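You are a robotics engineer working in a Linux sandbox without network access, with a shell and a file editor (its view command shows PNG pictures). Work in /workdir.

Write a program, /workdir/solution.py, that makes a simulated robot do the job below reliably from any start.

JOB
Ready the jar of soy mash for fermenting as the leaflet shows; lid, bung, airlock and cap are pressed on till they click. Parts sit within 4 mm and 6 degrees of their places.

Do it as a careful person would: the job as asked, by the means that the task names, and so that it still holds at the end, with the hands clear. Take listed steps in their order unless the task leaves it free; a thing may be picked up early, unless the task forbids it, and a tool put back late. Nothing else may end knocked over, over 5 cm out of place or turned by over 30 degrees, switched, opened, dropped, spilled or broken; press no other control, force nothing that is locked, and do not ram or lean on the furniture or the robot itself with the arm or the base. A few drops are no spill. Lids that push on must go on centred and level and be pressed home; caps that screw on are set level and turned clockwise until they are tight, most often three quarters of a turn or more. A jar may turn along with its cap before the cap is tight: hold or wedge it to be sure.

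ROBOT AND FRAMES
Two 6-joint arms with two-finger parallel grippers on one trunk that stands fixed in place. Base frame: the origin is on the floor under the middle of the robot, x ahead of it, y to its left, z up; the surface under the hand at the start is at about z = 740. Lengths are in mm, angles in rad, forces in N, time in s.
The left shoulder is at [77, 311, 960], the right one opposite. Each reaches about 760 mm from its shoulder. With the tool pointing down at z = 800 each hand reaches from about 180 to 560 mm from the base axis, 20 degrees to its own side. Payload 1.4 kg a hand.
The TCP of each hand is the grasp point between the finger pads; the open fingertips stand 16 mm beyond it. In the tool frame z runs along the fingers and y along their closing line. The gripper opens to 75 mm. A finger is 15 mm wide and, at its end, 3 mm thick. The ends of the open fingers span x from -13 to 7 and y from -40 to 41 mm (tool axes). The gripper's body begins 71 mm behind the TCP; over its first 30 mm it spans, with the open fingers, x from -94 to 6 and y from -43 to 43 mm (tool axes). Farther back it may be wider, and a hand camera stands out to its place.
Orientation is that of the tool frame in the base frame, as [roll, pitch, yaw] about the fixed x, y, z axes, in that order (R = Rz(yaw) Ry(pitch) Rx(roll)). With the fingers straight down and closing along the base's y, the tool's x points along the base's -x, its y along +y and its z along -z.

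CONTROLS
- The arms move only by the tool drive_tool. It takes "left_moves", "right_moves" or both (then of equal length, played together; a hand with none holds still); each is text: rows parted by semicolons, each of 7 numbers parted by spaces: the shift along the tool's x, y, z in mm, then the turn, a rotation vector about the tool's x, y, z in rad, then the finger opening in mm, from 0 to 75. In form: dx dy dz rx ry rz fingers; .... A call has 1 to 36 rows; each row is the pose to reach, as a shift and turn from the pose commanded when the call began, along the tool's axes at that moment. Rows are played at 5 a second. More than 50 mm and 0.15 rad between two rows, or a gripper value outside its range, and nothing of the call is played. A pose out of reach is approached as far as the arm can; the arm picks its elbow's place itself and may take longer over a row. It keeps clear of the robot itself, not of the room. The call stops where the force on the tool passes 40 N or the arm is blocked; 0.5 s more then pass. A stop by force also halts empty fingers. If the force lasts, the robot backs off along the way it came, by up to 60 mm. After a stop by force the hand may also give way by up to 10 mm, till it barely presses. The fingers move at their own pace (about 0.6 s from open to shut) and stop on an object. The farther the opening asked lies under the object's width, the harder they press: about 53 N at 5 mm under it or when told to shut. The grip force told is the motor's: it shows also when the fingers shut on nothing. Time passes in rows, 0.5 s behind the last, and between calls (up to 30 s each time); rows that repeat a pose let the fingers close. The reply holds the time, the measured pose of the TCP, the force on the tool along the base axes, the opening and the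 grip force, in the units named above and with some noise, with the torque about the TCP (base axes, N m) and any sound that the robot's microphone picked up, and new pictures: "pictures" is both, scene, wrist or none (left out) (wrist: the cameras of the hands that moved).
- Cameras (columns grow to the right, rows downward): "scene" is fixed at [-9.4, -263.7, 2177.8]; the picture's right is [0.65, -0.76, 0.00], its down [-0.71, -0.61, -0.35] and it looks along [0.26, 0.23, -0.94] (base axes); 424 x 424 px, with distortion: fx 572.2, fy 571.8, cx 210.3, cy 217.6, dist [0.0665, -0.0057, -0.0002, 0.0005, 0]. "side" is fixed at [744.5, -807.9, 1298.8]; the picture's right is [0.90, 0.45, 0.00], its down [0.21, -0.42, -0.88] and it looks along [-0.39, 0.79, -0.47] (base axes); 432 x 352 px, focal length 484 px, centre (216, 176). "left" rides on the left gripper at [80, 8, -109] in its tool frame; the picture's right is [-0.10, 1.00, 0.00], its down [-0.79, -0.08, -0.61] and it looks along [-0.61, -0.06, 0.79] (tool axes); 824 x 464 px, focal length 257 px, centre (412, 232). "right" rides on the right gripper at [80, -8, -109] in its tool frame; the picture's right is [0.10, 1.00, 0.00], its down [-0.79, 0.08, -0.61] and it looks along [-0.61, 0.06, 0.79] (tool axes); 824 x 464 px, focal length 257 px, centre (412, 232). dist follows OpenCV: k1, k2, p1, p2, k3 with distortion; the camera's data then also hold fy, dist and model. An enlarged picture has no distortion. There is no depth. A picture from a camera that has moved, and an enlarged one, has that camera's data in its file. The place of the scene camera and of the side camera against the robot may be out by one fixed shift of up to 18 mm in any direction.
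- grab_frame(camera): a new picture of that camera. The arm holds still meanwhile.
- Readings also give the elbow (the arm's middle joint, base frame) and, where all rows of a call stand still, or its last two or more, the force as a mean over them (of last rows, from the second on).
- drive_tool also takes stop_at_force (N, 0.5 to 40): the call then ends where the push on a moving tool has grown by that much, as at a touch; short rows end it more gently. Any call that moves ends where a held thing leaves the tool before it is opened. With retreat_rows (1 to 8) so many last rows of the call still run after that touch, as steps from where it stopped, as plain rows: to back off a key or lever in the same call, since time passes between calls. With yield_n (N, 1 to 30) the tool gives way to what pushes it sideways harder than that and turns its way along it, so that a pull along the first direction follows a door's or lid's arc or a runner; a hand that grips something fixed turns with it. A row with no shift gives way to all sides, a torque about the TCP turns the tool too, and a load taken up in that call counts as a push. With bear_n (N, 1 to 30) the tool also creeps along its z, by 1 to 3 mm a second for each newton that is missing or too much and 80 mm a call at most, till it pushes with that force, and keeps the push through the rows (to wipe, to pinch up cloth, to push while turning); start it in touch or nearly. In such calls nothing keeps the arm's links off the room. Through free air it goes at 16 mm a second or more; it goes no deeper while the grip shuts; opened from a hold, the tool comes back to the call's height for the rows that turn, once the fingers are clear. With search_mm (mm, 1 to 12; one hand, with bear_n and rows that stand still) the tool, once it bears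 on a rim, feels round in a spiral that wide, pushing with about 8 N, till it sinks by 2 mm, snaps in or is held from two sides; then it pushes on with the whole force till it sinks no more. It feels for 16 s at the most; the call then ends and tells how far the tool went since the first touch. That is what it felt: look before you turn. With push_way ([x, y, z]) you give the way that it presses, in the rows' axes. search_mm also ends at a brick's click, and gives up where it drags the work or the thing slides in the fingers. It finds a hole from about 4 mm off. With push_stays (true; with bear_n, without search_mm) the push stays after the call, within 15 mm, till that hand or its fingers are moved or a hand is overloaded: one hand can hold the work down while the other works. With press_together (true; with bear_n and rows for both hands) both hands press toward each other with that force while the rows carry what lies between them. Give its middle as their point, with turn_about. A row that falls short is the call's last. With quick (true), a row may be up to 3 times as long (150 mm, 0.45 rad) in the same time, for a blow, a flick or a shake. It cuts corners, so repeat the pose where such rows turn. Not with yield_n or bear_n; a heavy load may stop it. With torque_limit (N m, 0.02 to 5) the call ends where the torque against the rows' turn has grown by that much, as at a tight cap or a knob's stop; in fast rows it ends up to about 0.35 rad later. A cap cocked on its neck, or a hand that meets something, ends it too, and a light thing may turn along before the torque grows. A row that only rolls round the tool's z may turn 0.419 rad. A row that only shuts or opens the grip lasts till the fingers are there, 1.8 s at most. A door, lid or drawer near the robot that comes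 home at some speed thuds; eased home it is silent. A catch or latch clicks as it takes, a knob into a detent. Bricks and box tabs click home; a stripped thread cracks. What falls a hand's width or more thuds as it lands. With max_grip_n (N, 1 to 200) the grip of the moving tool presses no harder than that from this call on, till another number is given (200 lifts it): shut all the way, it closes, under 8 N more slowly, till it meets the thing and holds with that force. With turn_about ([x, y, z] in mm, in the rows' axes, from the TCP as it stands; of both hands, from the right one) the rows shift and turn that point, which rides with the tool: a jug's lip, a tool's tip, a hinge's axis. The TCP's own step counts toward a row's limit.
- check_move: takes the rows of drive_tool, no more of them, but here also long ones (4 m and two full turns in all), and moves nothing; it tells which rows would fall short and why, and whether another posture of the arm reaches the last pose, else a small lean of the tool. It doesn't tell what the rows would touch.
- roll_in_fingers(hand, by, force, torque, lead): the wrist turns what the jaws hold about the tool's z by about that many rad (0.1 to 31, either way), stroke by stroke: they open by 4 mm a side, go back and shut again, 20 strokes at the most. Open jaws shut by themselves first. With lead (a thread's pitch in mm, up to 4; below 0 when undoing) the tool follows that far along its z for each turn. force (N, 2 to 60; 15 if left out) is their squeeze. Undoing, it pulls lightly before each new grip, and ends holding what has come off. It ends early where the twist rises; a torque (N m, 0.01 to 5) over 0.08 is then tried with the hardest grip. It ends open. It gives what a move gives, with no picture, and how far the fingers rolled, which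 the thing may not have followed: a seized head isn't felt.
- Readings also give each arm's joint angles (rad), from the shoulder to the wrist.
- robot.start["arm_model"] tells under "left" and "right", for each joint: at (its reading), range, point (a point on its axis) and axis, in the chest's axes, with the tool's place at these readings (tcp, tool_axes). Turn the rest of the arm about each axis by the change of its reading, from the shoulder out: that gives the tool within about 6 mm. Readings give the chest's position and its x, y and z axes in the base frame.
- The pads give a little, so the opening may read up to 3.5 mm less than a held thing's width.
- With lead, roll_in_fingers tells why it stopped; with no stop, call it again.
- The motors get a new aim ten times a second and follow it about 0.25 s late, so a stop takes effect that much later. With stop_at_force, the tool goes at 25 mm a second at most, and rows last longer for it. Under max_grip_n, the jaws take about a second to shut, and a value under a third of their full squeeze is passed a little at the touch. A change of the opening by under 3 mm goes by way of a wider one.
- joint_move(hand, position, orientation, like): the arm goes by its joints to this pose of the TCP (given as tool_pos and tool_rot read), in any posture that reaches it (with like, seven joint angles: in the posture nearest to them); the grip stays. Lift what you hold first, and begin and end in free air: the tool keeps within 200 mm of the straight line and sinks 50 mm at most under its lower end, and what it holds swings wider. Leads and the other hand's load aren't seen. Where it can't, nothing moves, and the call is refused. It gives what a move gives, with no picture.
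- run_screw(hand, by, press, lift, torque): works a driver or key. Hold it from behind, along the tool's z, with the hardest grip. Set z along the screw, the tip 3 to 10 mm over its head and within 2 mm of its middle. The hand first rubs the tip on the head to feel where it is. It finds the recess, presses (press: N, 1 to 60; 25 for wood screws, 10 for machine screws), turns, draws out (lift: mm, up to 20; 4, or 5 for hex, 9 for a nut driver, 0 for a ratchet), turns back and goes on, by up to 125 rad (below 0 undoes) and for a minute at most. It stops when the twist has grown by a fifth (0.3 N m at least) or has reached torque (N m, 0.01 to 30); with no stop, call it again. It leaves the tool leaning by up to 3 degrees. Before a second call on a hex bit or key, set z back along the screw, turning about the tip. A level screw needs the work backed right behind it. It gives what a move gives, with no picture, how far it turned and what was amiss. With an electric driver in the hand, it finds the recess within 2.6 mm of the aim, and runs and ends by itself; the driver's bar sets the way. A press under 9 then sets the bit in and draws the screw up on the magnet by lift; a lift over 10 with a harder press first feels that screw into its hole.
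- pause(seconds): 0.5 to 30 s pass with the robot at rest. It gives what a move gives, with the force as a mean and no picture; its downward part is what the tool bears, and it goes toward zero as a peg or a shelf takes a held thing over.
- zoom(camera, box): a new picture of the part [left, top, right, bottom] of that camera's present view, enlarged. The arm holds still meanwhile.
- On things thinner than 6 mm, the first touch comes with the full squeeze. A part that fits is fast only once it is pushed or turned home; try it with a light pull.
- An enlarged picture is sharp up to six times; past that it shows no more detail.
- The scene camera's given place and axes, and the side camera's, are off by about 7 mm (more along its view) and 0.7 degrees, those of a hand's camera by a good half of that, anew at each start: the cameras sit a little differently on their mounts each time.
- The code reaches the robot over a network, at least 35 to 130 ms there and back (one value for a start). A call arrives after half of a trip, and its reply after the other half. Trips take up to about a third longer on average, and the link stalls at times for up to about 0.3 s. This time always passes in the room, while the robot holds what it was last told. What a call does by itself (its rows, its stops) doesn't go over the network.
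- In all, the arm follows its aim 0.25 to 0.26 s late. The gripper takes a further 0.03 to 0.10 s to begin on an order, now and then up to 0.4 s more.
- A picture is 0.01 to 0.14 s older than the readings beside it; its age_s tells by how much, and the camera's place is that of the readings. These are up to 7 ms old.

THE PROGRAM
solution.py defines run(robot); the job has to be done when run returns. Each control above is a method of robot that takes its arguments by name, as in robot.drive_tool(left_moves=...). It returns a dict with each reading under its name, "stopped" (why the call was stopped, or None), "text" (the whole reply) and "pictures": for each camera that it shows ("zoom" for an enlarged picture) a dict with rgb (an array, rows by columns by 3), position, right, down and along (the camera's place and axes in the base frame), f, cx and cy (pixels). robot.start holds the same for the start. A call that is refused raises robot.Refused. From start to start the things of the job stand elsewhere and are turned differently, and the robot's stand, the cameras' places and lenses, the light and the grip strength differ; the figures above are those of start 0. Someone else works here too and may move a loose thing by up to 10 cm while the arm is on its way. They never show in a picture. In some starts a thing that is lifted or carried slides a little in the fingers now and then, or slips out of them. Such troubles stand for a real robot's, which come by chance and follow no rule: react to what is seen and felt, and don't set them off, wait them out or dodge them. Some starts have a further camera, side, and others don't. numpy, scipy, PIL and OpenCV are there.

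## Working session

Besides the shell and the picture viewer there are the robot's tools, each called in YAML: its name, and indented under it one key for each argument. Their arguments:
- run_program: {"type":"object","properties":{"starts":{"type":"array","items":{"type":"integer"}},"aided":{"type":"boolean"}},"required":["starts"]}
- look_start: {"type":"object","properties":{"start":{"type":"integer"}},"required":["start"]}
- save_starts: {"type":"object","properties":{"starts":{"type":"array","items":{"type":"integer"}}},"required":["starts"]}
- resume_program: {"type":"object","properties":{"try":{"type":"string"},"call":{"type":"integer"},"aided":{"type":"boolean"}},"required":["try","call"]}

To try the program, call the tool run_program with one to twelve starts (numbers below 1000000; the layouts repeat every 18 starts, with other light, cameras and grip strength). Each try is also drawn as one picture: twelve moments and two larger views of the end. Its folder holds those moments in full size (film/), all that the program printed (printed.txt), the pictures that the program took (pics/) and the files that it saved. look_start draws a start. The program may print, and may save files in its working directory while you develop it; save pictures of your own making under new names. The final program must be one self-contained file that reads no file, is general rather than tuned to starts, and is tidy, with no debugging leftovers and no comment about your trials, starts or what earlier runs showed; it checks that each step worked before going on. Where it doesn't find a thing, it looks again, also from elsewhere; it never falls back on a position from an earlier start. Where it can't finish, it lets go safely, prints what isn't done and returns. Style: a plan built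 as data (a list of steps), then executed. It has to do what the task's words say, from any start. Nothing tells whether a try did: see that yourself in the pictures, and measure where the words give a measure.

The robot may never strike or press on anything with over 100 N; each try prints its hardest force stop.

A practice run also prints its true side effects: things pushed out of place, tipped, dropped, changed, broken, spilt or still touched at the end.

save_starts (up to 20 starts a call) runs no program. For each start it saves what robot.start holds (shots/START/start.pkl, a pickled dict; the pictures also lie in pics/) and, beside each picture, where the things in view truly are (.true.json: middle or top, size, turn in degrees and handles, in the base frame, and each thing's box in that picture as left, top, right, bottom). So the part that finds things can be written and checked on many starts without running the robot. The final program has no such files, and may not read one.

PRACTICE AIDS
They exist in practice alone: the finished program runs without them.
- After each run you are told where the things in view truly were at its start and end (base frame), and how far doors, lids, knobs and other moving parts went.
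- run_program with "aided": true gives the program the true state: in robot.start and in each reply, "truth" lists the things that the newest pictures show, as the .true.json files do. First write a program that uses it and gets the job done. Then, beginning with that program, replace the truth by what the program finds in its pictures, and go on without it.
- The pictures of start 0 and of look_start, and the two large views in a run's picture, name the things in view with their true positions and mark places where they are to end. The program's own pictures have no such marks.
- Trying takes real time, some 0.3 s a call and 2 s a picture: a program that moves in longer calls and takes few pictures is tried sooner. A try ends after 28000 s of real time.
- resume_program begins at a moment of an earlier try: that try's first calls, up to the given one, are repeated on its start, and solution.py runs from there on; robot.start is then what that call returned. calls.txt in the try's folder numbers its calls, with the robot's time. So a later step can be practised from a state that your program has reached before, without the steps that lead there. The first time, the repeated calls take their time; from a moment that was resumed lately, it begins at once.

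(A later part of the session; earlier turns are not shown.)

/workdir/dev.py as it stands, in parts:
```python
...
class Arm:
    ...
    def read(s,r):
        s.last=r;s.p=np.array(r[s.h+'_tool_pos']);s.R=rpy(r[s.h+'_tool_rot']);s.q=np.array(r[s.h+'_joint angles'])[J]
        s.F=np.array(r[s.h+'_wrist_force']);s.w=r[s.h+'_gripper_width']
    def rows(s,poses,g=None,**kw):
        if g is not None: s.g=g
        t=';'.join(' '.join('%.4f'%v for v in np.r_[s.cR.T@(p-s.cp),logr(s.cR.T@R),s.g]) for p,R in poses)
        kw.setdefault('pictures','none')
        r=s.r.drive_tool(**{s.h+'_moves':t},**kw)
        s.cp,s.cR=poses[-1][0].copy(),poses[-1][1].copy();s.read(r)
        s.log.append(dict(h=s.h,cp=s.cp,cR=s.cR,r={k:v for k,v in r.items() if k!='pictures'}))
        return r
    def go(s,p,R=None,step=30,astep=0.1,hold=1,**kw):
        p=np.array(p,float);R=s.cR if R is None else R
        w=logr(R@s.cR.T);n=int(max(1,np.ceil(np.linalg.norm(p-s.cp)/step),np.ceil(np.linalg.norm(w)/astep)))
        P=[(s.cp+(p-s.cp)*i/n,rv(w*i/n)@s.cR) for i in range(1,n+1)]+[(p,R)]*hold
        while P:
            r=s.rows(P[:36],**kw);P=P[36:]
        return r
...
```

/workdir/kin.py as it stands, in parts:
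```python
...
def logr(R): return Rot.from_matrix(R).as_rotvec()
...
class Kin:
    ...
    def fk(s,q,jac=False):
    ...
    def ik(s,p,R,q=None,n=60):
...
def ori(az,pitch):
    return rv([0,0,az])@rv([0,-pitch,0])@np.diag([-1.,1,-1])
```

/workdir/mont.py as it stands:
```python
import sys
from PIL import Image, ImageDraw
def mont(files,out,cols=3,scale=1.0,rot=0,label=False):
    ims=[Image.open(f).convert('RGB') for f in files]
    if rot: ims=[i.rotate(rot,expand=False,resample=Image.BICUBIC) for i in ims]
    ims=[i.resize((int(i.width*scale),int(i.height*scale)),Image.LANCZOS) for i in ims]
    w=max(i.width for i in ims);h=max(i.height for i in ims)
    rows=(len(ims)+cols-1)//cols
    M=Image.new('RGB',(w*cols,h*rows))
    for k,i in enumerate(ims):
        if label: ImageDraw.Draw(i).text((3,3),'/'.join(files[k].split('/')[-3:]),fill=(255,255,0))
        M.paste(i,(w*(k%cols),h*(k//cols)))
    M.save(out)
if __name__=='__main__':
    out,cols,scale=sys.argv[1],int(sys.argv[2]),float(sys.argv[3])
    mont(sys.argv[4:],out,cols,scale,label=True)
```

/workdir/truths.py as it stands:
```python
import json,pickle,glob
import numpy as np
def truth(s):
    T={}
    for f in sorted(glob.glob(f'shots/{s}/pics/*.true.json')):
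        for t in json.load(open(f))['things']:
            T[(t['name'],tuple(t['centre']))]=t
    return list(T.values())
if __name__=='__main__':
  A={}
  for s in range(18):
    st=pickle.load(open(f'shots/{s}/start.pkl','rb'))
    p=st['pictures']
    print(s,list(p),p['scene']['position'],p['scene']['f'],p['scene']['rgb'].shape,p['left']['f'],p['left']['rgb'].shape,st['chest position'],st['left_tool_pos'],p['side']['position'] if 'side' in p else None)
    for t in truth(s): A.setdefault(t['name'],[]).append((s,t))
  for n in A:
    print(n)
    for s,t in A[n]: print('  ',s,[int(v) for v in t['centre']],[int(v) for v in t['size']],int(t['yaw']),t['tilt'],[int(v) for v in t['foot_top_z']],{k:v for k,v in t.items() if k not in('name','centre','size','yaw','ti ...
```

View /workdir/start0/pics/000_side.png

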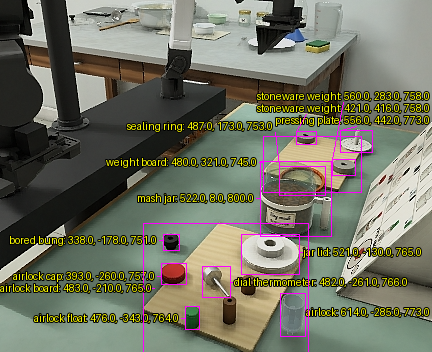

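View /workdir/start0/pics/000_scene.png

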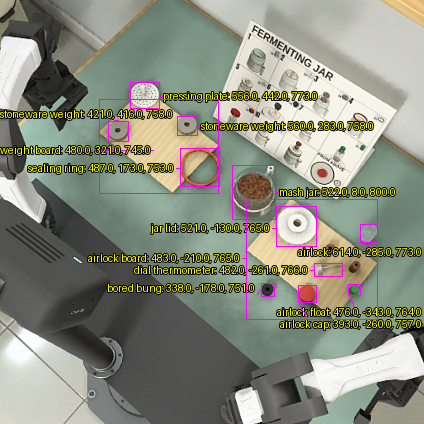

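```bash
cd /workdir && python3 truths.py | cut -c1-200; ls runs; ls runs/001*/pics runs/002*/pics runs/003*/pics | head -60
```

```text
0 ['scene', 'right', 'left', 'side'] [  -9.4 -263.7 2177.8] 572.2 (424, 424, 3) 257.1 (464, 824, 3) [-0.1, -0.2, 960.0] [268.6, 459.0, 990.5] [ 744.5 -807.9 1298.8]
1 ['scene', 'right', 'left', 'side'] [ 255.2 -248.5 1823.1] 421.8 (424, 424, 3) 257.1 (464, 824, 3) [0.0, -0.1, 960.3] [285.3, 424.2, 986.7] [ 207.6 -922.1 1085.2]
2 ['scene', 'right', 'left', 'side'] [ 211.4  199.4 2187.5] 548.5 (424, 424, 3) 257.1 (464, 824, 3) [-0.2, 0.1, 960.0] [295.4, 154.3, 991.2] [ 120.9  844.9 1173.1]
3 ['scene', 'right', 'left', 'side'] [ 267.6 -160.6 1789.2] 320.6 (424, 424, 3) 257.1 (464, 824, 3) [0.1, 0.0, 960.0] [268.7, 452.8, 987.6] [ -150.2 -1004.   1229.2]
4 ['scene', 'right', 'left', 'side'] [ 510.4  248.8 1775.2] 436.1 (424, 424, 3) 257.1 (464, 824, 3) [0.1, 0.0, 959.8] [283.7, 428.7, 988.4] [ 126.3 -806.  1173.5]
5 ['scene', 'right', 'left', 'side'] [  51.4  120.8 2141.7] 462.4 (424, 424, 3) 257.1 (464, 824, 3) [0.1, -0.1, 960.1] [260.8, 78.0, 991.6] [ 168.9  761.6 1243.4]
6 ['scene', 'right', 'left', 'side'] [ 176.2  106.3 1835.3] 364.5 (424, 424, 3) 257.1 (464, 824, 3) [-0.2, 0.0, 959.9] [288.5, 419.3, 989.7] [ 634.  1120.8 1421.9]
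7 ['scene', 'right', 'left', 'side'] [ 503.7  -71.5 1889.8] 378.0 (424, 424, 3) 257.1 (464, 824, 3) [0.1, 0.0, 959.9] [264.6, 462.7, 990.0] [-572.9 1295.  1275.6]
8 ['scene', 'right', 'left', 'side'] [ 310.  -226.5 1847.9] 335.3 (424, 424, 3) 257.1 (464, 824, 3) [-0.1, -0.2, 959.9] [303.4, 388.2, 989.6] [  -60.9 -1240.8  1149.8]
9 ['scene', 'right', 'left', 'side'] [ 238.1  -21.2 1892. ] 332.9 (424, 424, 3) 257.1 (464, 824, 3) [-0.0, -0.0, 960.0] [269.3, 457.5, 989.5] [-1090.3  1400.   1768.6]
10 ['scene', 'right', 'left', 'side'] [ 149.8 -103.2 1895.9] 408.9 (424, 424, 3) 257.1 (464, 824, 3) [-0.1, -0.2, 959.9] [256.7, 471.8, 990.0] [ 583.5 -869.3 1330.8]
11 ['scene', 'right', 'left', 'side'] [  79.5 -112.8 2205. ] 527.0 (424, 424, 3) 257.1 (464, 824, 3) [0.1, 0.1, 960.1] [268.5, 459.3, 988.5] [  29.7 1225.7 1210.4]
12 ['scene', 'right', 'left', 'side'] [ 516.  -418.2 2175.3] 547.3 (424, 424, 3) 257.1 (464, 824, 3) [-0.1, -0.0, 959.8] [311.6, 116.9, 991.2] [  15.7 -830.6 1319.5]
13 ['scene', 'right', 'left', 'side'] [ 198.1 -280.6 1831.7] 403.0 (424, 424, 3) 257.1 (464, 824, 3) [0.2, -0.1, 959.9] [267.7, 454.0, 988.4] [ 427.   922.  1193.4]
14 ['scene', 'right', 'left', 'side'] [ 589.6  132.6 1883.7] 411.8 (424, 424, 3) 257.1 (464, 824, 3) [-0.0, 0.1, 960.0] [270.7, 456.2, 989.2] [ 263.2  970.6 1100.8]
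15 ['scene', 'right', 'left', 'side'] [  20.4  181.4 2147.5] 572.2 (424, 424, 3) 257.1 (464, 824, 3) [-0.2, 0.1, 959.7] [277.4, 446.7, 990.6] [  60.4 -821.4 1211.5]
16 ['scene', 'right', 'left', 'side'] [ 318.3  222.3 2202.2] 501.0 (424, 424, 3) 257.1 (464, 824, 3) [0.1, 0.1, 960.1] [313.7, 109.9, 992.2] [  64.   824.1 1072.5]
17 ['scene', 'right', 'left', 'side'] [  27.9   36.3 2227.2] 572.2 (424, 424, 3) 257.1 (464, 824, 3) [0.1, -0.1, 960.0] [269.6, 450.3, 987.8] [ 463.2  899.7 1313.9]
mash jar
   0 [522, 8, 800] [141, 108, 120] 4 0 [740, 860] 
   1 [538, -53, 800] [141, 108, 120] -87 0 [740, 860] 
   2 [514, 45, 800] [141, 108, 120] -82 0 [740, 860] 
   3 [554, 52, 800] [141, 108, 120] -83 0 [740, 860] 
   4 [552, -57, 800] [141, 108, 120] -102 0 [740, 860] 
   5 [519, -7, 800] [141, 108, 120] 28 0 [740, 860] 
   6 [515, -14, 800] [141, 108, 120] -69 0 [740, 860] 
   7 [525, 32, 800] [141, 108, 120] 81 0 [740, 860] 
   8 [500, -132, 800] [141, 108, 120] -172 0 [740, 860] 
   9 [560, 33, 800] [141, 108, 120] -99 0 [740, 860] 
   10 [519, 40, 800] [141, 108, 120] 64 0 [740, 860] 
   11 [566, 31, 800] [141, 108, 120] -93 0 [740, 860] 
   12 [500, 7, 800] [141, 108, 120] -96 0 [740, 860] 
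   13 [542, 51, 800] [141, 108, 120] -96 0 [740, 860] 
   14 [537, 52, 800] [141, 108, 120] -83 0 [740, 860] 
   15 [542, -9, 800] [141, 108, 120] -100 0 [740, 860] 
   16 [541, 41, 800] [141, 108, 120] -62 0 [740, 860] 
   17 [509, 50, 800] [141, 108, 120] -98 0 [740, 860] 
pressing plate
   0 [556, 442, 773] [83, 83, 47] -173 0 [750, 797] 
   1 [646, 280, 771] [83, 83, 47] -76 11 [738, 803] 
   2 [528, 380, 773] [83, 83, 47] -90 0 [750, 797] 
   3 [676, 345, 763] [83, 83, 47] 27 0 [740, 787] 
   4 [609, 242, 773] [83, 83, 47] 85 0 [750, 797] 
   5 [598, 301, 770] [83, 83, 47] -112 10 [738, 803] 
   6 [595, 288, 771] [83, 83, 47] -5 11 [739, 802] 
   7 [676, 381, 763] [83, 83, 47] -17 0 [740, 787] 
   8 [615, 206, 769] [83, 83, 47] 138 8 [737, 800] 
   9 [609, 441, 769] [83, 83, 47] 25 9 [738, 801] 
   10 [611, 422, 769] [83, 83, 47] 101 8 [739, 799] 
   11 [637, 407, 771] [83, 83, 47] -81 11 [739, 803] 
   12 [628, 291, 763] [83, 83, 47] 48 0 [740, 787] 
   13 [664, 376, 769] [83, 83, 47] 113 8 [738, 799] 
   14 [654, 424, 770] [83, 83, 47] -171 9 [739, 800] 
   15 [613, 309, 769] [83, 83, 47] 119 8 [738, 800] 
   16 [642, 390, 771] [83, 83, 47] -174 12 [739, 803] 
   17 [620, 399, 763] [83, 83, 47] -76 0 [740, 787] 
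stoneware weight
   0 [421, 416, 758] [54, 54, 16] -91 0 [750, 766] 
   0 [560, 283, 758] [54, 54, 16] 146 0 [750, 766] 
   1 [473, 285, 758] [54, 54, 16] -90 0 [750, 766] 
   1 [473, 195, 758] [54, 54, 16] -90 0 [750, 766] 
   2 [423, 385, 758] [54, 54, 16] -90 0 [750, 766] 
   2 [423, 295, 758] [54, 54, 16] -90 0 [750, 766] 
   3 [473, 385, 758] [54, 54, 16] -90 0 [750, 766] 
   3 [473, 295, 758] [54, 54, 16] -90 0 [750, 766] 
   4 [473, 285, 758] [54, 54, 16] -90 0 [750, 766] 
   4 [473, 195, 758] [54, 54, 16] -90 0 [750, 766] 
   5 [423, 335, 758] [54, 54, 16] -90 0 [750, 766] 
   5 [423, 245, 758] [54, 54, 16] -90 0 [750, 766] 
   6 [423, 335, 758] [54, 54, 16] -90 0 [750, 766] 
   6 [423, 245, 758] [54, 54, 16] -90 0 [750, 766] 
   7 [473, 385, 758] [54, 54, 16] -90 0 [750, 766] 
   7 [473, 295, 758] [54, 54, 16] -90 0 [750, 766] 
   8 [423, 235, 758] [54, 54, 16] -90 0 [750, 766] 
   8 [423, 145, 758] [54, 54, 16] -90 0 [750, 766] 
   9 [465, 364, 758] [54, 54, 16] -89 0 [750, 766] 
   9 [467, 274, 758] [54, 54, 16] -89 0 [750, 766] 
   10 [423, 385, 758] [54, 54, 16] -90 0 [750, 766] 
   10 [423, 295, 758] [54, 54, 16] -90 0 [750, 766] 
   11 [466, 377, 758] [54, 54, 16] -90 0 [750, 766] 
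   11 [466, 287, 758] [54, 54, 16] -90 0 [750, 766] 
   12 [423, 335, 758] [54, 54, 16] -90 0 [750, 766] 
   12 [423, 245, 758] [54, 54, 16] -90 0 [750, 766] 
   13 [473, 385, 758] [54, 54, 16] -90 0 [750, 766] 
   13 [473, 295, 758] [54, 54, 16] -90 0 [750, 766] 
   14 [473, 385, 758] [54, 54, 16] -90 0 [750, 766] 
   14 [473, 295, 758] [54, 54, 16] -90 0 [750, 766] 
   15 [423, 335, 758] [54, 54, 16] -90 0 [750, 766] 
   15 [423, 245, 758] [54, 54, 16] -90 0 [750, 766] 
   16 [473, 385, 758] [54, 54, 16] -90 0 [750, 766] 
   16 [473, 295, 758] [54, 54, 16] -90 0 [750, 766] 
   17 [423, 385, 758] [54, 54, 16] -90 0 [750, 766] 
   17 [423, 295, 758] [54, 54, 16] -90 0 [750, 766] 
sealing ring
   0 [487, 173, 753] [108, 108, 9] 4 9 [739, 767] 
   1 [568, 115, 754] [108, 108, 9] -90 0 [750, 759] 
   2 [518, 215, 754] [108, 108, 9] -90 0 [750, 759] 
   3 [568, 215, 754] [108, 108, 9] -90 0 [750, 759] 
   4 [568, 115, 754] [108, 108, 9] -90 0 [750, 759] 
   5 [518, 165, 754] [108, 108, 9] -90 0 [750, 759] 
   6 [518, 165, 754] [108, 108, 9] -90 0 [750, 759] 
   7 [568, 215, 754] [108, 108, 9] -90 0 [750, 759] 
   8 [518, 65, 754] [108, 108, 9] -90 0 [750, 759] 
   9 [564, 196, 754] [108, 108, 9] -89 0 [750, 759] 
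   10 [518, 215, 754] [108, 108, 9] -90 0 [750, 759] 
   11 [562, 208, 754] [108, 108, 9] -90 0 [750, 759] 
   12 [518, 165, 754] [108, 108, 9] -90 0 [750, 759] 
   13 [568, 215, 754] [108, 108, 9] -90 0 [750, 759] 
   14 [568, 215, 754] [108, 108, 9] -90 0 [750, 759] 
   15 [518, 165, 754] [108, 108, 9] -90 0 [750, 759] 
   16 [568, 215, 754] [108, 108, 9] -90 0 [750, 759] 
   17 [518, 215, 754] [108, 108, 9] -90 0 [750, 759] 
airlock float
   0 [476, -343, 764] [22, 22, 28] 13 0 [750, 778] 
   1 [563, -472, 754] [22, 22, 28] -78 0 [740, 768] 
   2 [583, -372, 754] [22, 22, 28] -101 0 [740, 768] 
   3 [464, -41, 754] [22, 22, 28] 8 0 [740, 768] 
   4 [457, -195, 764] [22, 22, 28] -6 0 [750, 778] 
   5 [477, -449, 754] [22, 22, 28] -132 0 [740, 768] 
   6 [329, -188, 754] [22, 22, 28] -127 0 [740, 768] 
   7 [614, -342, 764] [22, 22, 28] -92 0 [750, 778] 
   8 [411, -527, 754] [22, 22, 28] 77 0 [740, 768] 
   9 [660, -331, 754] [22, 22, 28] -11 0 [740, 768] 
   10 [397, -361, 754] [22, 22, 28] 150 0 [740, 768] 
   11 [378, -216, 754] [22, 22, 28] 81 0 [740, 768] 
   12 [363, -390, 754] [22, 22, 28] 2 0 [740, 768] 
   13 [497, -293, 764] [22, 22, 28] -107 0 [750, 778] 
   14 [486, -388, 754] [22, 22, 28] 24 0 [740, 768] 
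   15 [579, -422, 754] [22, 22, 28] 174 0 [740, 768] 
   16 [442, -263, 754] [22, 22, 28] -46 0 [740, 768] 
   17 [337, -194, 754] [22, 22, 28] 86 0 [740, 768] 
dial thermometer
   0 [482, -261, 766] [32, 32, 68] -126 90 [747, 784] 
   1 [294, -205, 774] [32, 32, 68] -134 180 [740, 808] 
   2 [238, -96, 750] [32, 32, 68] -108 76 [721, 779] 
   3 [623, -342, 766] [32, 32, 68] 174 90 [747, 784] 
   4 [409, -334, 756] [32, 32, 68] 15 90 [734, 777] 
   5 [653, -374, 750] [32, 32, 68] -21 76 [719, 780] 
   6 [578, -482, 756] [32, 32, 68] 106 90 [734, 777] 
   7 [495, -336, 766] [32, 32, 68] -104 90 [747, 784] 
   8 [565, -258, 756] [32, 32, 68] 144 90 [737, 774] 
   9 [347, -229, 750] [32, 32, 68] 54 76 [724, 776] 
   10 [231, -136, 774] [32, 32, 68] -81 180 [740, 808] 
   11 [412, -359, 750] [32, 32, 68] -171 76 [720, 779] 
   12 [296, -154, 750] [32, 32, 68] 150 76 [721, 779] 
   13 [457, -289, 784] [32, 32, 68] 135 180 [750, 818] 
   14 [396, -134, 774] [32, 32, 68] -125 180 [740, 808] 
   15 [245, -195, 774] [32, 32, 68] -128 180 [740, 808] 
   16 [478, -189, 766] [32, 32, 68] 41 90 [747, 784] 
   17 [547, -272, 766] [32, 32, 68] -108 90 [750, 782] 
jar lid
   0 [521, -130, 765] [105, 105, 30] -90 0 [750, 780] 
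   1 [567, -228, 765] [105, 105, 30] -89 0 [750, 780] 
   2 [529, -148, 765] [105, 105, 30] -19 0 [750, 780] 
   3 [614, -125, 765] [105, 105, 30] 91 0 [750, 780] 
   4 [591, -233, 765] [105, 105, 30] -129 0 [750, 780] 
   5 [507, -179, 765] [105, 105, 30] -94 0 [750, 780] 
   6 [555, -194, 765] [105, 105, 30] 171 0 [750, 780] 
   7 [669, -248, 761] [105, 105, 30] 8 6 [739, 782] 
   8 [609, -389, 761] [105, 105, 30] -171 6 [739, 782] 
   9 [572, -156, 765] [105, 105, 30] 81 0 [750, 780] 
   10 [503, -126, 765] [105, 105, 30] -87 0 [750, 780] 
   11 [482, -212, 765] [105, 105, 30] -163 0 [750, 780] 
   12 [646, -367, 760] [105, 105, 30] 102 6 [739, 782] 
   13 [553, -110, 765] [105, 105, 30] -158 0 [750, 780] 
   14 [566, -111, 765] [105, 105, 30] 167 0 [750, 780] 
   15 [628, -306, 761] [105, 105, 30] 94 7 [740, 782] 
   16 [579, -128, 765] [105, 105, 30] -85 0 [750, 780] 
   17 [526, -116, 765] [105, 105, 30] 38 0 [750, 780] 
bored bung
   0 [338, -178, 751] [30, 29, 22] 48 0 [740, 762] 
   1 [452, -266, 761] [30, 29, 22] 169 0 [750, 772] 
   2 [394, -254, 761] [30, 29, 22] 5 0 [750, 772] 
   3 [460, -213, 761] [30, 29, 22] -100 0 [750, 772] 
   4 [368, -276, 751] [30, 29, 22] -67 0 [740, 762] 
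   5 [562, -357, 751] [30, 29, 22] -67 0 [740, 762] 
   6 [366, -306, 754] [30, 29, 22] 93 90 [736, 773] 
   7 [548, -145, 761] [30, 29, 22] -98 0 [750, 772] 
   8 [467, -532, 751] [30, 29, 22] -174 0 [740, 762] 
   9 [488, -250, 761] [30, 29, 22] 140 0 [750, 772] 
   10 [383, -116, 761] [30, 29, 22] -173 0 [750, 772] 
   11 [380, -171, 751] [30, 29, 22] -175 0 [740, 762] 
   12 [443, -441, 751] [30, 29, 22] -165 0 [740, 762] 
   13 [566, -369, 751] [30, 29, 22] -92 0 [740, 762] 
   14 [411, -292, 751] [30, 29, 22] 143 0 [740, 762] 
   15 [534, -424, 751] [30, 29, 22] -96 0 [740, 762] 
   16 [526, -370, 751] [30, 29, 22] 80 0 [740, 762] 
   17 [347, -315, 751] [30, 29, 22] 135 0 [740, 762] 
airlock
   0 [614, -285, 773] [34, 34, 66] -167 0 [740, 806] 
   1 [442, -358, 783] [34, 34, 66] -1 0 [750, 816] 
   2 [574, -250, 783] [34, 34, 66] 23 0 [750, 816] 
   3 [399, -134, 773] [34, 34, 66] 116 0 [740, 806] 
   4 [522, -415, 783] [34, 34, 66] -136 0 [750, 816] 
   5 [437, -389, 783] [34, 34, 66] 101 0 [750, 816] 
   6 [451, -297, 783] [34, 34, 66] 133 0 [750, 816] 
   7 [409, -283, 773] [34, 34, 66] -94 0 [740, 806] 
   8 [433, -342, 783] [34, 34, 66] 89 0 [750, 816] 
   9 [373, -117, 773] [34, 34, 66] -27 0 [740, 806] 
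   10 [461, -325, 783] [34, 34, 66] -82 0 [750, 816] 
   11 [596, -341, 783] [34, 34, 66] -43 0 [750, 816] 
   12 [594, -262, 783] [34, 34, 66] -87 0 [750, 816] 
   13 [610, -318, 773] [34, 34, 66] 112 0 [740, 806] 
   14 [368, -140, 773] [34, 34, 66] 177 0 [740, 806] 
   15 [337, -357, 773] [34, 34, 66] -31 0 [740, 806] 
   16 [389, -130, 773] [34, 34, 66] -98 0 [740, 806] 
   17 [554, -405, 773] [34, 34, 66] 107 0 [740, 806] 
airlock cap
   0 [393, -260, 757] [42, 42, 14] 87 0 [750, 764] 
   1 [649, -425, 747] [42, 42, 14] -134 0 [740, 754] 
   2 [329, -120, 747] [42, 42, 14] 49 0 [740, 754] 
   3 [396, -312, 747] [42, 42, 14] 179 0 [740, 754] 
   4 [445, -362, 757] [42, 42, 14] 121 0 [750, 764] 
   5 [338, -260, 747] [42, 42, 14] 27 0 [740, 754] 
   6 [404, -405, 754] [42, 42, 14] -108 22 [739, 770] 
   7 [471, -159, 757] [42, 42, 14] -14 0 [750, 764] 
   8 [465, -464, 757] [42, 42, 14] 85 0 [750, 764] 
   9 [490, -330, 757] [42, 42, 14] 129 0 [750, 764] 
   10 [372, -287, 755] [42, 42, 14] -20 25 [737, 773] 
   11 [659, -255, 747] [42, 42, 14] -9 0 [740, 754] 
   12 [388, -252, 752] [42, 42, 14] 27 14 [738, 766] 
   13 [435, -131, 757] [42, 42, 14] -173 0 [750, 764] 
   14 [436, -354, 753] [42, 42, 14] 14 17 [738, 767] 
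   15 [559, -134, 757] [42, 42, 14] -95 0 [750, 764] 
   16 [664, -266, 752] [42, 42, 14] 112 16 [738, 766] 
   17 [451, -321, 757] [42, 42, 14] -138 0 [750, 764] 
weight board
   0 [480, 321, 745] [280, 190, 10] -91 0 [740, 750] 
   1 [533, 190, 745] [280, 190, 10] -90 0 [740, 750] 
   2 [483, 290, 745] [280, 190, 10] -90 0 [740, 750] 
   3 [533, 290, 745] [280, 190, 10] -90 0 [740, 750] 
   4 [533, 190, 745] [280, 190, 10] -90 0 [740, 750] 
   5 [483, 240, 745] [280, 190, 10] -90 0 [740, 750] 
   6 [483, 240, 745] [280, 190, 10] -90 0 [740, 750] 
   7 [533, 290, 745] [280, 190, 10] -90 0 [740, 750] 
   8 [483, 140, 745] [280, 190, 10] -90 0 [740, 750] 
   9 [527, 271, 745] [280, 190, 10] -89 0 [740, 750] 
   10 [483, 290, 745] [280, 190, 10] -90 0 [740, 750] 
   11 [526, 283, 745] [280, 190, 10] -90 0 [740, 750] 
   12 [483, 240, 745] [280, 190, 10] -90 0 [740, 750] 
   13 [533, 290, 745] [280, 190, 10] -90 0 [740, 750] 
   14 [533, 290, 745] [280, 190, 10] -90 0 [740, 750] 
   15 [483, 240, 745] [280, 190, 10] -90 0 [740, 750] 
   16 [533, 290, 745] [280, 190, 10] -90 0 [740, 750] 
   17 [483, 290, 745] [280, 190, 10] -90 0 [740, 750] 
airlock board
   0 [483, -210, 765] [280, 190, 50] -90 0 [740, 790] 
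   1 [530, -308, 765] [280, 190, 50] -89 0 [740, 790] 
   2 [483, -210, 765] [280, 190, 50] -90 0 [740, 790] 
   3 [533, -210, 765] [280, 190, 50] -90 0 [740, 790] 
   4 [534, -312, 765] [280, 190, 50] -90 0 [740, 790] 
   5 [463, -256, 765] [280, 190, 50] -94 0 [740, 790] 
   6 [483, -260, 765] [280, 190, 50] -90 0 [740, 790] 
   7 [533, -210, 765] [280, 190, 50] -90 0 [740, 790] 
   8 [472, -354, 765] [280, 190, 50] -88 0 [740, 790] 
   9 [533, -210, 765] [280, 190, 50] -90 0 [740, 790] 
   10 [469, -207, 765] [280, 190, 50] -87 0 [740, 790] 
   11 [513, -209, 765] [280, 190, 50] -90 0 [740, 790] 
   12 [504, -253, 765] [280, 190, 50] -86 0 [740, 790] 
   13 [501, -202, 765] [280, 190, 50] -92 0 [740, 790] 
   14 [533, -210, 765] [280, 190, 50] -90 0 [740, 790] 
   15 [499, -245, 765] [280, 190, 50] -90 0 [740, 790] 
   17 [483, -210, 765] [280, 190, 50] -90 0 [740, 790] 
002_start0
003_start0
004_start0
004_start6
005_start1
005_start17
005_start2
005_start9
006_start1
006_start17
006_start2
006_start9
007_start0
runs/002_start0/pics:
000_left.json
000_left.png
000_right.json
000_right.png
000_scene.json
000_scene.png
000_side.json
000_side.png
001_zoom.json
001_zoom.png
002_zoom.json
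002_zoom.png
003_zoom.json
003_zoom.png
004_zoom.json
004_zoom.png
005_zoom.json
005_zoom.png
006_zoom.json
006_zoom.png
007_zoom.json
007_zoom.png
008_zoom.json
008_zoom.png
009_zoom.json
009_zoom.png
010_zoom.json
010_zoom.png
011_zoom.json
011_zoom.png
012_zoom.json
012_zoom.png

runs/003_start0/pics:
000_left.json
000_left.png
000_right.json
000_right.png
000_scene.json
000_scene.png
000_side.json
000_side.pngls: cannot access 'runs/001*/pics': No such file or directory
```

```bash
cd /workdir && python3 mont.py /tmp/a.png 4 0.9 runs/002_start0/pics/0{01,02,03,04,05,06,07,08,09,10,11,12}_zoom.png
```

```text
(no output)
```

View /tmp/a.png

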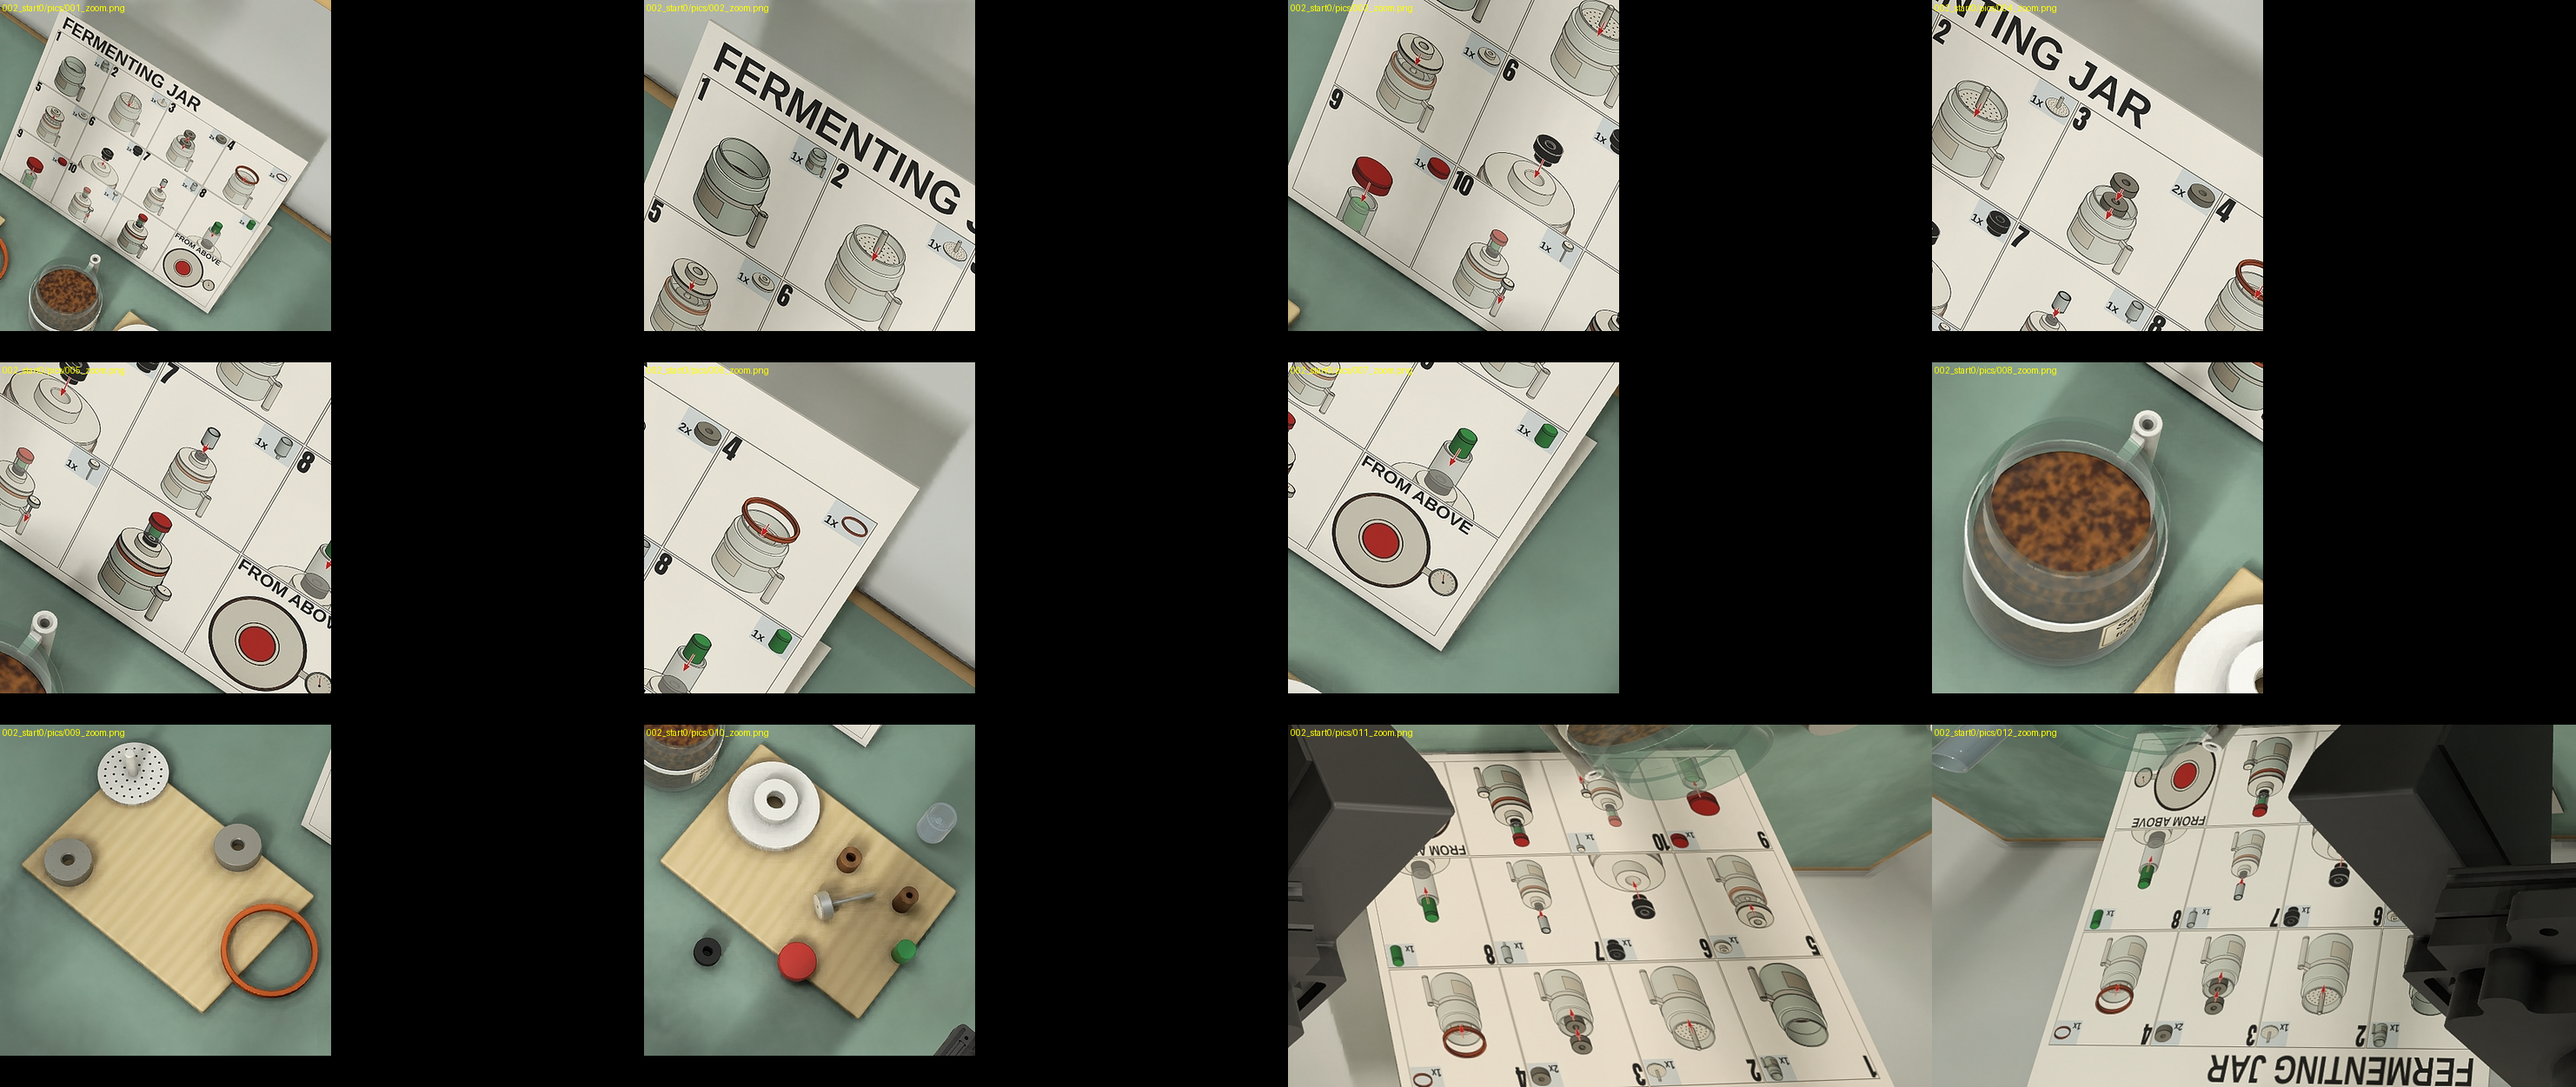

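```bash
cd /workdir && python3 - <<'E'
import re
s=open('dev.py').read()
s=s.replace("s.cp,s.cR=poses[-1][0].copy(),poses[-1][1].copy();s.read(r)","s.cp,s.cR=poses[-1][0].copy(),poses[-1][1].copy();s.read(r)\n        if 'now the measured' in r['text']: s.cp,s.cR=s.p.copy(),s.R.copy()")
open('dev.py','w').write(s)
E
cat > solution.py <<'E'
import sys,os,time
sys.path.insert(0,'/workdir')
from dev import *
def run(robot):
    np.set_printoptions(suppress=True,linewidth=200,precision=1)
    log=[];a=Arm(robot,'right',log);out=open('out.txt','w',buffering=1);sys.stdout=out
    def txt(): print('   ',[l for l in a.last['text'].split('\n') if not l.startswith(('left','right_','chest','time'))])
    def show(tag):
        q,_=a.k.ik(a.p,a.R,a.q);qc,_=a.k.ik(a.cp,a.cR,a.q);Jm=a.k.fk(q,True)[2];tau=Jm[:3].T@a.F/1000
        print(tag,a.last['time_s'],a.p,np.degrees(logr(a.R@R0.T)),'F',a.F,a.last['right_ft_torque'],'dq',((qc-q)*1000).round(),'tau',tau,a.last['stopped'] or '')
    R0=ori(0.3,0.7)
    a.go([560,-420,900],ori(-0.2,0.5),g=0);R0=ori(-0.2,0.7)
    a.go([600,-480,790],R0);show('free')
    a.go([600,-480,752],step=5);show('free')
    while a.F[2]<2.5 and a.cp[2]>725: a.go(a.cp-[0,0,3]);show('touch')
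    q0,_=a.k.ik(a.p,a.R,a.q);Jm=a.k.fk(q0,True)[2];K=np.array([80,80,80,10,10,10.]);f0=0
    for f in (4,8,12,16,20,25,30,36,12,0):
        P=[a.k.fk(q0+Jm[:3].T@[0,0,-x]/1000/K) for x in np.linspace(f0,f,9)[1:]];f0=f
        a.rows(P+P[-1:]*2);show('f%d'%f)
        if a.last['stopped']: txt();break
    a.go([600,-480,790],R0);show('free')
    a.go([600,-480,755],R0);show('free')
    r=a.rows([(a.cp,a.cR)]*30,bear_n=20,push_way=list(a.cR.T@[0,0,-1]));show('bear');txt()
    a.rows([(a.cp,a.cR)]*3);show('after')
    a.go(a.cp+[0,0,60]);show('up60')
    a.go(a.cp-[0,0,90],step=5,stop_at_force=6);show('stop6');txt()
    a.rows([(a.cp,a.cR)]*3);show('after')
    a.go(a.cp+[0,0,60]);show('up60')
    for p in ([500,-400,900],[400,-300,900]):
        r=robot.joint_move(hand='right',position=p,orientation=list(Rot.from_matrix(R0).as_euler('xyz')));a.read(r);a.cp,a.cR=np.array(p,float),R0;show('jm');txt()
        a.rows([(a.cp,a.cR)]*3);show('after')
        r=robot.grab_frame(camera='right');a.read(r);pic=r['pictures']['right'];print(a.R.T@(pic['position']-a.p),(a.R.T@np.array([pic['right'],pic['down'],pic['along']]).T).round(4).tolist(),{k:v for k,v in pic.items() if k!='rgb'})
    print(a.last.keys())
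    out.close()
E
```

```text
(no output)
```

run_program:
  starts: [0]
  aided: true

```text
start 0: the program crashed; ended at 35 s after 18 calls; force stops 0; side effects: none; picture: runs/008_start0/film.png
truly, at the start (base frame, mm): mash jar middle [522.0, 8.0, 800.0], turned 4.0 degrees; pressing plate middle [556.0, 442.0, 773.0], turned -173.0 degrees; stoneware weight middle [421.0, 416.0, 758.0], turned -91.0 degrees; stoneware weight middle [560.0, 283.0, 758.0], turned 146.0 degrees; sealing ring middle [487.0, 173.0, 753.0], turned 4.0 degrees; airlock float middle [476.0, -343.0, 764.0], turned 13.0 degrees; dial thermometer middle [482.0, -261.0, 766.0], turned -126.0 degrees; jar lid middle [521.0, -130.0, 765.0], turned -90.0 degrees; bored bung middle [338.0, -178.0, 751.0], turned 48.0 degrees; airlock middle [614.0, -285.0, 773.0], turned -167.0 degrees; airlock cap middle [393.0, -260.0, 757.0], turned 87.0 degrees; weight board middle [480.0, 321.0, 745.0], turned -91.0 degrees; airlock board middle [483.0, -210.0, 765.0], turned -90.0 degrees
truly, at the end (base frame, mm): mash jar middle [522.0, 8.0, 800.0], turned 4.0 degrees; pressing plate middle [556.0, 442.0, 773.0], turned -173.0 degrees; stoneware weight middle [421.0, 416.0, 758.0], turned -91.0 degrees; stoneware weight middle [560.0, 283.0, 758.0], turned 146.0 degrees; sealing ring middle [487.0, 173.0, 753.0], turned 4.0 degrees; airlock float middle [476.0, -343.0, 764.0], turned 13.0 degrees; dial thermometer middle [482.0, -261.0, 766.0], turned -126.0 degrees; jar lid middle [521.0, -130.0, 765.0], turned -90.0 degrees; bored bung middle [338.0, -178.0, 751.0], turned 48.0 degrees; airlock middle [614.0, -285.0, 773.0], turned -167.0 degrees; airlock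 cap middle [393.0, -260.0, 757.0], turned 87.0 degrees; airlock board middle [483.0, -210.0, 765.0], turned -90.0 degrees; weight board middle [480.0, 321.0, 745.0], turned -91.0 degrees
Traceback (most recent call last):
  File "solution.py", line 32, in run
    r=robot.grab_frame(camera='right');a.read(r);pic=r['pictures']['right'];print(a.R.T@(pic['position']-a.p),(a.R.T@np.array([pic['right'],pic['down'],pic['along']]).T).round(4).tolist(),{k:v for k,v in pic.items() if k!='rgb'})
                                       ~~~~~~^^^
  File "/workdir/dev.py", line 8, in read
    s.last=r;s.p=np.array(r[s.h+'_tool_pos']);s.R=rpy(r[s.h+'_tool_rot']);s.q=np.array(r[s.h+'_joint angles'])[J]
                          ~^^^^^^^^^^^^^^^^^
KeyError: 'right_tool_pos'
```

```bash
cd /workdir && cat runs/008_start0/out.txt
```

```text
free 4.8 [ 601.1 -479.4  798.9] [-0.1 -0.2 -0.1] F [-1.   1.7  1.3] [0.03, 0.0, -0.04] dq [ -2.  16.   8. -20.  -3.  -3.] tau [ 0.7 -0.5  0.   0.2 -0.2  0.1] 
free 7.2 [ 603.6 -481.   765.1] [-0.3 -0.5 -0.2] F [-1.1  1.6  4. ] [0.05, 0.1, -0.08] dq [ -1.  21.  14. -26.  -4.  -2.] tau [ 0.7 -1.9 -0.8 -0.2 -0.2  0.1] 
f4 9.7 [ 602.8 -481.3  764.7] [-0.2 -0.4 -0.2] F [ 0.8 -0.1  3.6] [-0.05, -0.01, -0.02] dq [ 1. 28. 15. 48.  3.  1.] tau [ 0.1 -2.1 -1.5 -0.6 -0.1  0. ] 
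f8 12.3 [ 602.3 -480.6  762.8] [-0.3 -0.1 -0.2] F [-1.4  0.9  7.8] [0.01, -0.04, 0.02] dq [-1. 52. 34. 94.  3.  0.] tau [ 0.2 -4.  -2.  -0.6 -0.1  0. ] 
f12 14.9 [ 600.7 -480.8  760.8] [-0.2  0.2 -0.2] F [ 2.1 -0.7 11.7] [0.0, 0.01, -0.01] dq [  0.  78.  46. 145.   6.   1.] tau [ 0.  -6.9 -4.7 -1.9 -0.1 -0. ] 
f16 17.9 [ 605.9 -481.6  766.9] [-0.5 -1.3 -0.1] F [-0.1  0.2 -0.1] [0.02, -0.05, 0.05] dq [0. 0. 0. 0. 0. 0.] tau [ 0.1  0.1  0.1  0.  -0.   0. ] stopped in row 10 (right hand): the arm was blocked (hand on something outside); the commanded pose is now the measured one
    ["right joints allow a turn about the tool's z of: [2.094, -1.92]", 'stops so far: 1', 'stopped in row 10 (right hand): the arm was blocked (hand on something outside); the commanded pose is now the measured one']
free 18.9 [ 590.9 -476.8  767.7] [ 0.9  2.9 -0.2] F [ 1.6 -0.8 -1.2] [0.02, -0.03, 0.0] dq [ -1. -39.   2. -15.  -4.  -2.] tau [-0.1  0.3 -0.2 -0.3  0.1 -0. ] 
free 20.1 [ 600.6 -480.9  764.7] [-0.   0.1 -0.2] F [0.4 0.1 5. ] [0.06, 0.1, -0.04] dq [  0.  18.  10. -30.  -3.  -2.] tau [ 0.1 -2.8 -1.8 -0.7 -0.1  0. ] 
bear 26.6 [ 600.7 -480.5  760.7] [ 0.1  0.2 -0.1] F [-16.4   5.1  21.8] [0.0, 0.22, -0.01] dq [  0.   9.  11. -23.  -0.  -1.] tau [-0.2 -8.6 -1.3  1.  -0.2  0.1] 
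    ["right joints allow a turn about the tool's z of: [2.094, -1.92]", 'stops so far: 1']
after 27.8 [ 600.7 -480.5  760.7] [ 0.1  0.2 -0.1] F [-16.5   5.   23. ] [0.03, 0.24, 0.0] dq [  0.   9.  11. -23.  -0.  -1.] tau [-0.3 -9.2 -1.6  0.9 -0.2  0.1] 
up60 29.0 [ 600.9 -480.3  766.3] [ 0.2  0.1 -0.1] F [ 1.9 -0.6 -0.7] [0.0, -0.07, 0.02] dq [   1. -101.  -23.  120.    2.   -3.] tau [ 0.  -0.  -0.5 -0.3  0.  -0. ] 
stop6 30.7 [ 601.1 -479.5  765.7] [0.3 0.1 0.1] F [-1.6  0.2  3.1] [-0.02, -0.05, -0.01] dq [  -0.   91.    9. -102.    3.   -2.] tau [-0.2 -1.4 -0.5 -0.   0.  -0. ] stopped in row 6 (right hand): the force on the tool changed by as much as was asked; the commanded pose now lies on the row's line, as far along as the tool got
    ["right joints allow a turn about the tool's z of: [2.094, -1.92]", 'stops so far: 1', "stopped in row 6 (right hand): the force on the tool changed by as much as was asked; the commanded pose now lies on the row's line, as far along as the tool got"]
after 31.9 [ 601.2 -479.5  765.8] [0.3 0.1 0.1] F [-0.6 -0.2  1.2] [-0.02, 0.0, 0.0] dq [  -0.   91.    9. -103.    3.   -2.] tau [-0.2 -0.6 -0.2 -0.   0.1 -0. ] 
up60 33.0 [ 597.6 -478.4  813.1] [0.7 1.1 0. ] F [-1.2 -0.2 -2.1] [-0.01, -0.03, 0.02] dq [   0.   50.   40. -112.    4.   -2.] tau [-0.3  1.3  1.1  0.5  0.1 -0. ] 
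jm 34.1 [ 500.6 -400.3  896.2] [0.5 0.8 0.4] F [ 3.2 -1.1 -0.8] [0.03, -0.04, 0.04] dq [  4. -17.  15. -14.  10.   5.] tau [-0.2  0.1 -0.8 -0.6  0.1 -0. ] 
    ['stops so far: 1']
after 35.3 [ 500.4 -399.9  896. ] [0.5 0.8 0.5] F [ 2.7 -1.1 -0.4] [0.01, 0.03, 0.01] dq [  3. -17.  13. -13.  11.   6.] tau [-0.2 -0.  -0.8 -0.6  0.1 -0. ] 
```

```bash
cd /workdir && cat > solution.py <<'E'
import sys,os,time
sys.path.insert(0,'/workdir')
from dev import *
def run(robot):
    np.set_printoptions(suppress=True,linewidth=200,precision=1)
    log=[];a=Arm(robot,'right',log);out=open('out.txt','w',buffering=1);sys.stdout=out
    def show(tag):
        q,_=a.k.ik(a.p,a.R,a.q);qc,_=a.k.ik(a.cp,a.cR,a.q)
        print(tag,a.last['time_s'],a.p,np.degrees(logr(a.R@R0.T))[1].round(1),'F',a.F,'dq',((qc-q)*1000).round(),'dp',a.cp-a.p,round(np.linalg.norm(a.cp-a.p)),'dr',np.linalg.norm(logr(a.cR@a.R.T)).round(3),a.last['stopped'] or '')
    a.go([560,-420,900],ori(-0.2,0.5),g=0);R0=ori(-0.2,0.7)
    K=np.array([80,80,80,10,10,10.])
    def touch():
        a.go([600,-480,800],R0);a.go([600,-480,755],step=8);show('touch')
        q0,_=a.k.ik(a.p,a.R,a.q);return q0,a.k.fk(q0,True)[2]
    def pose(f): return a.k.fk(q0+Jm[:3].T@[0,0,-f]/1000/K)
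    q0,Jm=touch();f0=0
    for f in (12,13,14,15,16,17,18,20,22,24,27,30):
        a.rows([pose(x) for x in np.linspace(f0,f,9 if not f0 else 2)[1:]]);f0=f;show('step%d'%f)
        if a.last['stopped']: break
    else: a.rows([pose(x) for x in np.linspace(f0,0,9)[1:]])
    q0,Jm=touch()
    a.rows([pose(x) for x in np.linspace(0,30,31)[1:]]);show('slow ramp30')
    if not a.last['stopped']: a.rows([pose(x) for x in np.linspace(30,0,9)[1:]])
    q0,Jm=touch()
    a.rows([pose(x) for x in np.linspace(0,30,9)[1:]]);show('fast ramp30')
    if not a.last['stopped']: a.rows([pose(x) for x in np.linspace(30,0,9)[1:]])
    q0,Jm=touch();f0=0;p0=a.p.copy();C=Jm[:3]@(Jm[:3].T/K[:,None])/1000;print(C@[0,0,-1])
    for f in (8,12,14,16,18,20,22,24,27,30):
        a.rows([(p0+C@[0,0,-x],R0) for x in np.linspace(f0,f,5)[1:]]);f0=f;show('pos%d'%f)
        if a.last['stopped']: break
    q0,Jm=touch();d=C@[0,0,-1];d/=np.linalg.norm(d)
    for i in range(3):
        a.rows([(a.cp,a.cR)]*25,bear_n=20,push_way=list(a.cR.T@d));show('bear')
        if a.last['stopped']: break
    r=robot.joint_move(hand='right',position=[560,-440,900],orientation=list(Rot.from_matrix(R0).as_euler('xyz')));a.read(r);a.cp,a.cR=np.array([560,-440,900.]),R0;show('jm')
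    r=robot.grab_frame(camera='right');print(r.keys());pic=r['pictures']['right'];print((a.R.T@(pic['position']-a.p)).tolist(),(a.R.T@np.array([pic['right'],pic['down'],pic['along']]).T).round(4).tolist(),{k:v for k,v in pic.items() if k!='rgb'})
    r=a.rows([(a.cp,a.cR)],pictures='wrist');print(r.keys());pic=r['pictures']['right'];print((a.R.T@(pic['position']-a.p)).tolist(),(a.R.T@np.array([pic['right'],pic['down'],pic['along']]).T).round(4).tolist())
    out.close()
E
```

```text
(no output)
```

run_program:
  starts: [0]
  aided: true

```text
start 0: the program ran to its end; ended at 53 s after 28 calls; force stops 1, the hardest at 44 N; side effects: none; picture: runs/009_start0/film.png
truly, at the start (base frame, mm): mash jar middle [522.0, 8.0, 800.0], turned 4.0 degrees; pressing plate middle [556.0, 442.0, 773.0], turned -173.0 degrees; stoneware weight middle [421.0, 416.0, 758.0], turned -91.0 degrees; stoneware weight middle [560.0, 283.0, 758.0], turned 146.0 degrees; sealing ring middle [487.0, 173.0, 753.0], turned 4.0 degrees; airlock float middle [476.0, -343.0, 764.0], turned 13.0 degrees; dial thermometer middle [482.0, -261.0, 766.0], turned -126.0 degrees; jar lid middle [521.0, -130.0, 765.0], turned -90.0 degrees; bored bung middle [338.0, -178.0, 751.0], turned 48.0 degrees; airlock middle [614.0, -285.0, 773.0], turned -167.0 degrees; airlock cap middle [393.0, -260.0, 757.0], turned 87.0 degrees; weight board middle [480.0, 321.0, 745.0], turned -91.0 degrees; airlock board middle [483.0, -210.0, 765.0], turned -90.0 degrees
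truly, at the end (base frame, mm): mash jar middle [522.0, 8.0, 800.0], turned 4.0 degrees; pressing plate middle [556.0, 442.0, 773.0], turned -173.0 degrees; stoneware weight middle [421.0, 416.0, 758.0], turned -91.0 degrees; stoneware weight middle [560.0, 283.0, 758.0], turned 146.0 degrees; sealing ring middle [487.0, 173.0, 753.0], turned 4.0 degrees; airlock float middle [476.0, -343.0, 764.0], turned 13.0 degrees; dial thermometer middle [482.0, -261.0, 766.0], turned -126.0 degrees; jar lid middle [521.0, -130.0, 765.0], turned -90.0 degrees; bored bung middle [338.0, -178.0, 751.0], turned 48.0 degrees; airlock middle [614.0, -285.0, 773.0], turned -167.0 degrees; airlock cap middle [393.0, -260.0, 757.0], turned 87.0 degrees; airlock board middle [483.0, -210.0, 765.0], turned -90.0 degrees; weight board middle [480.0, 321.0, 745.0], turned -91.0 degrees
```

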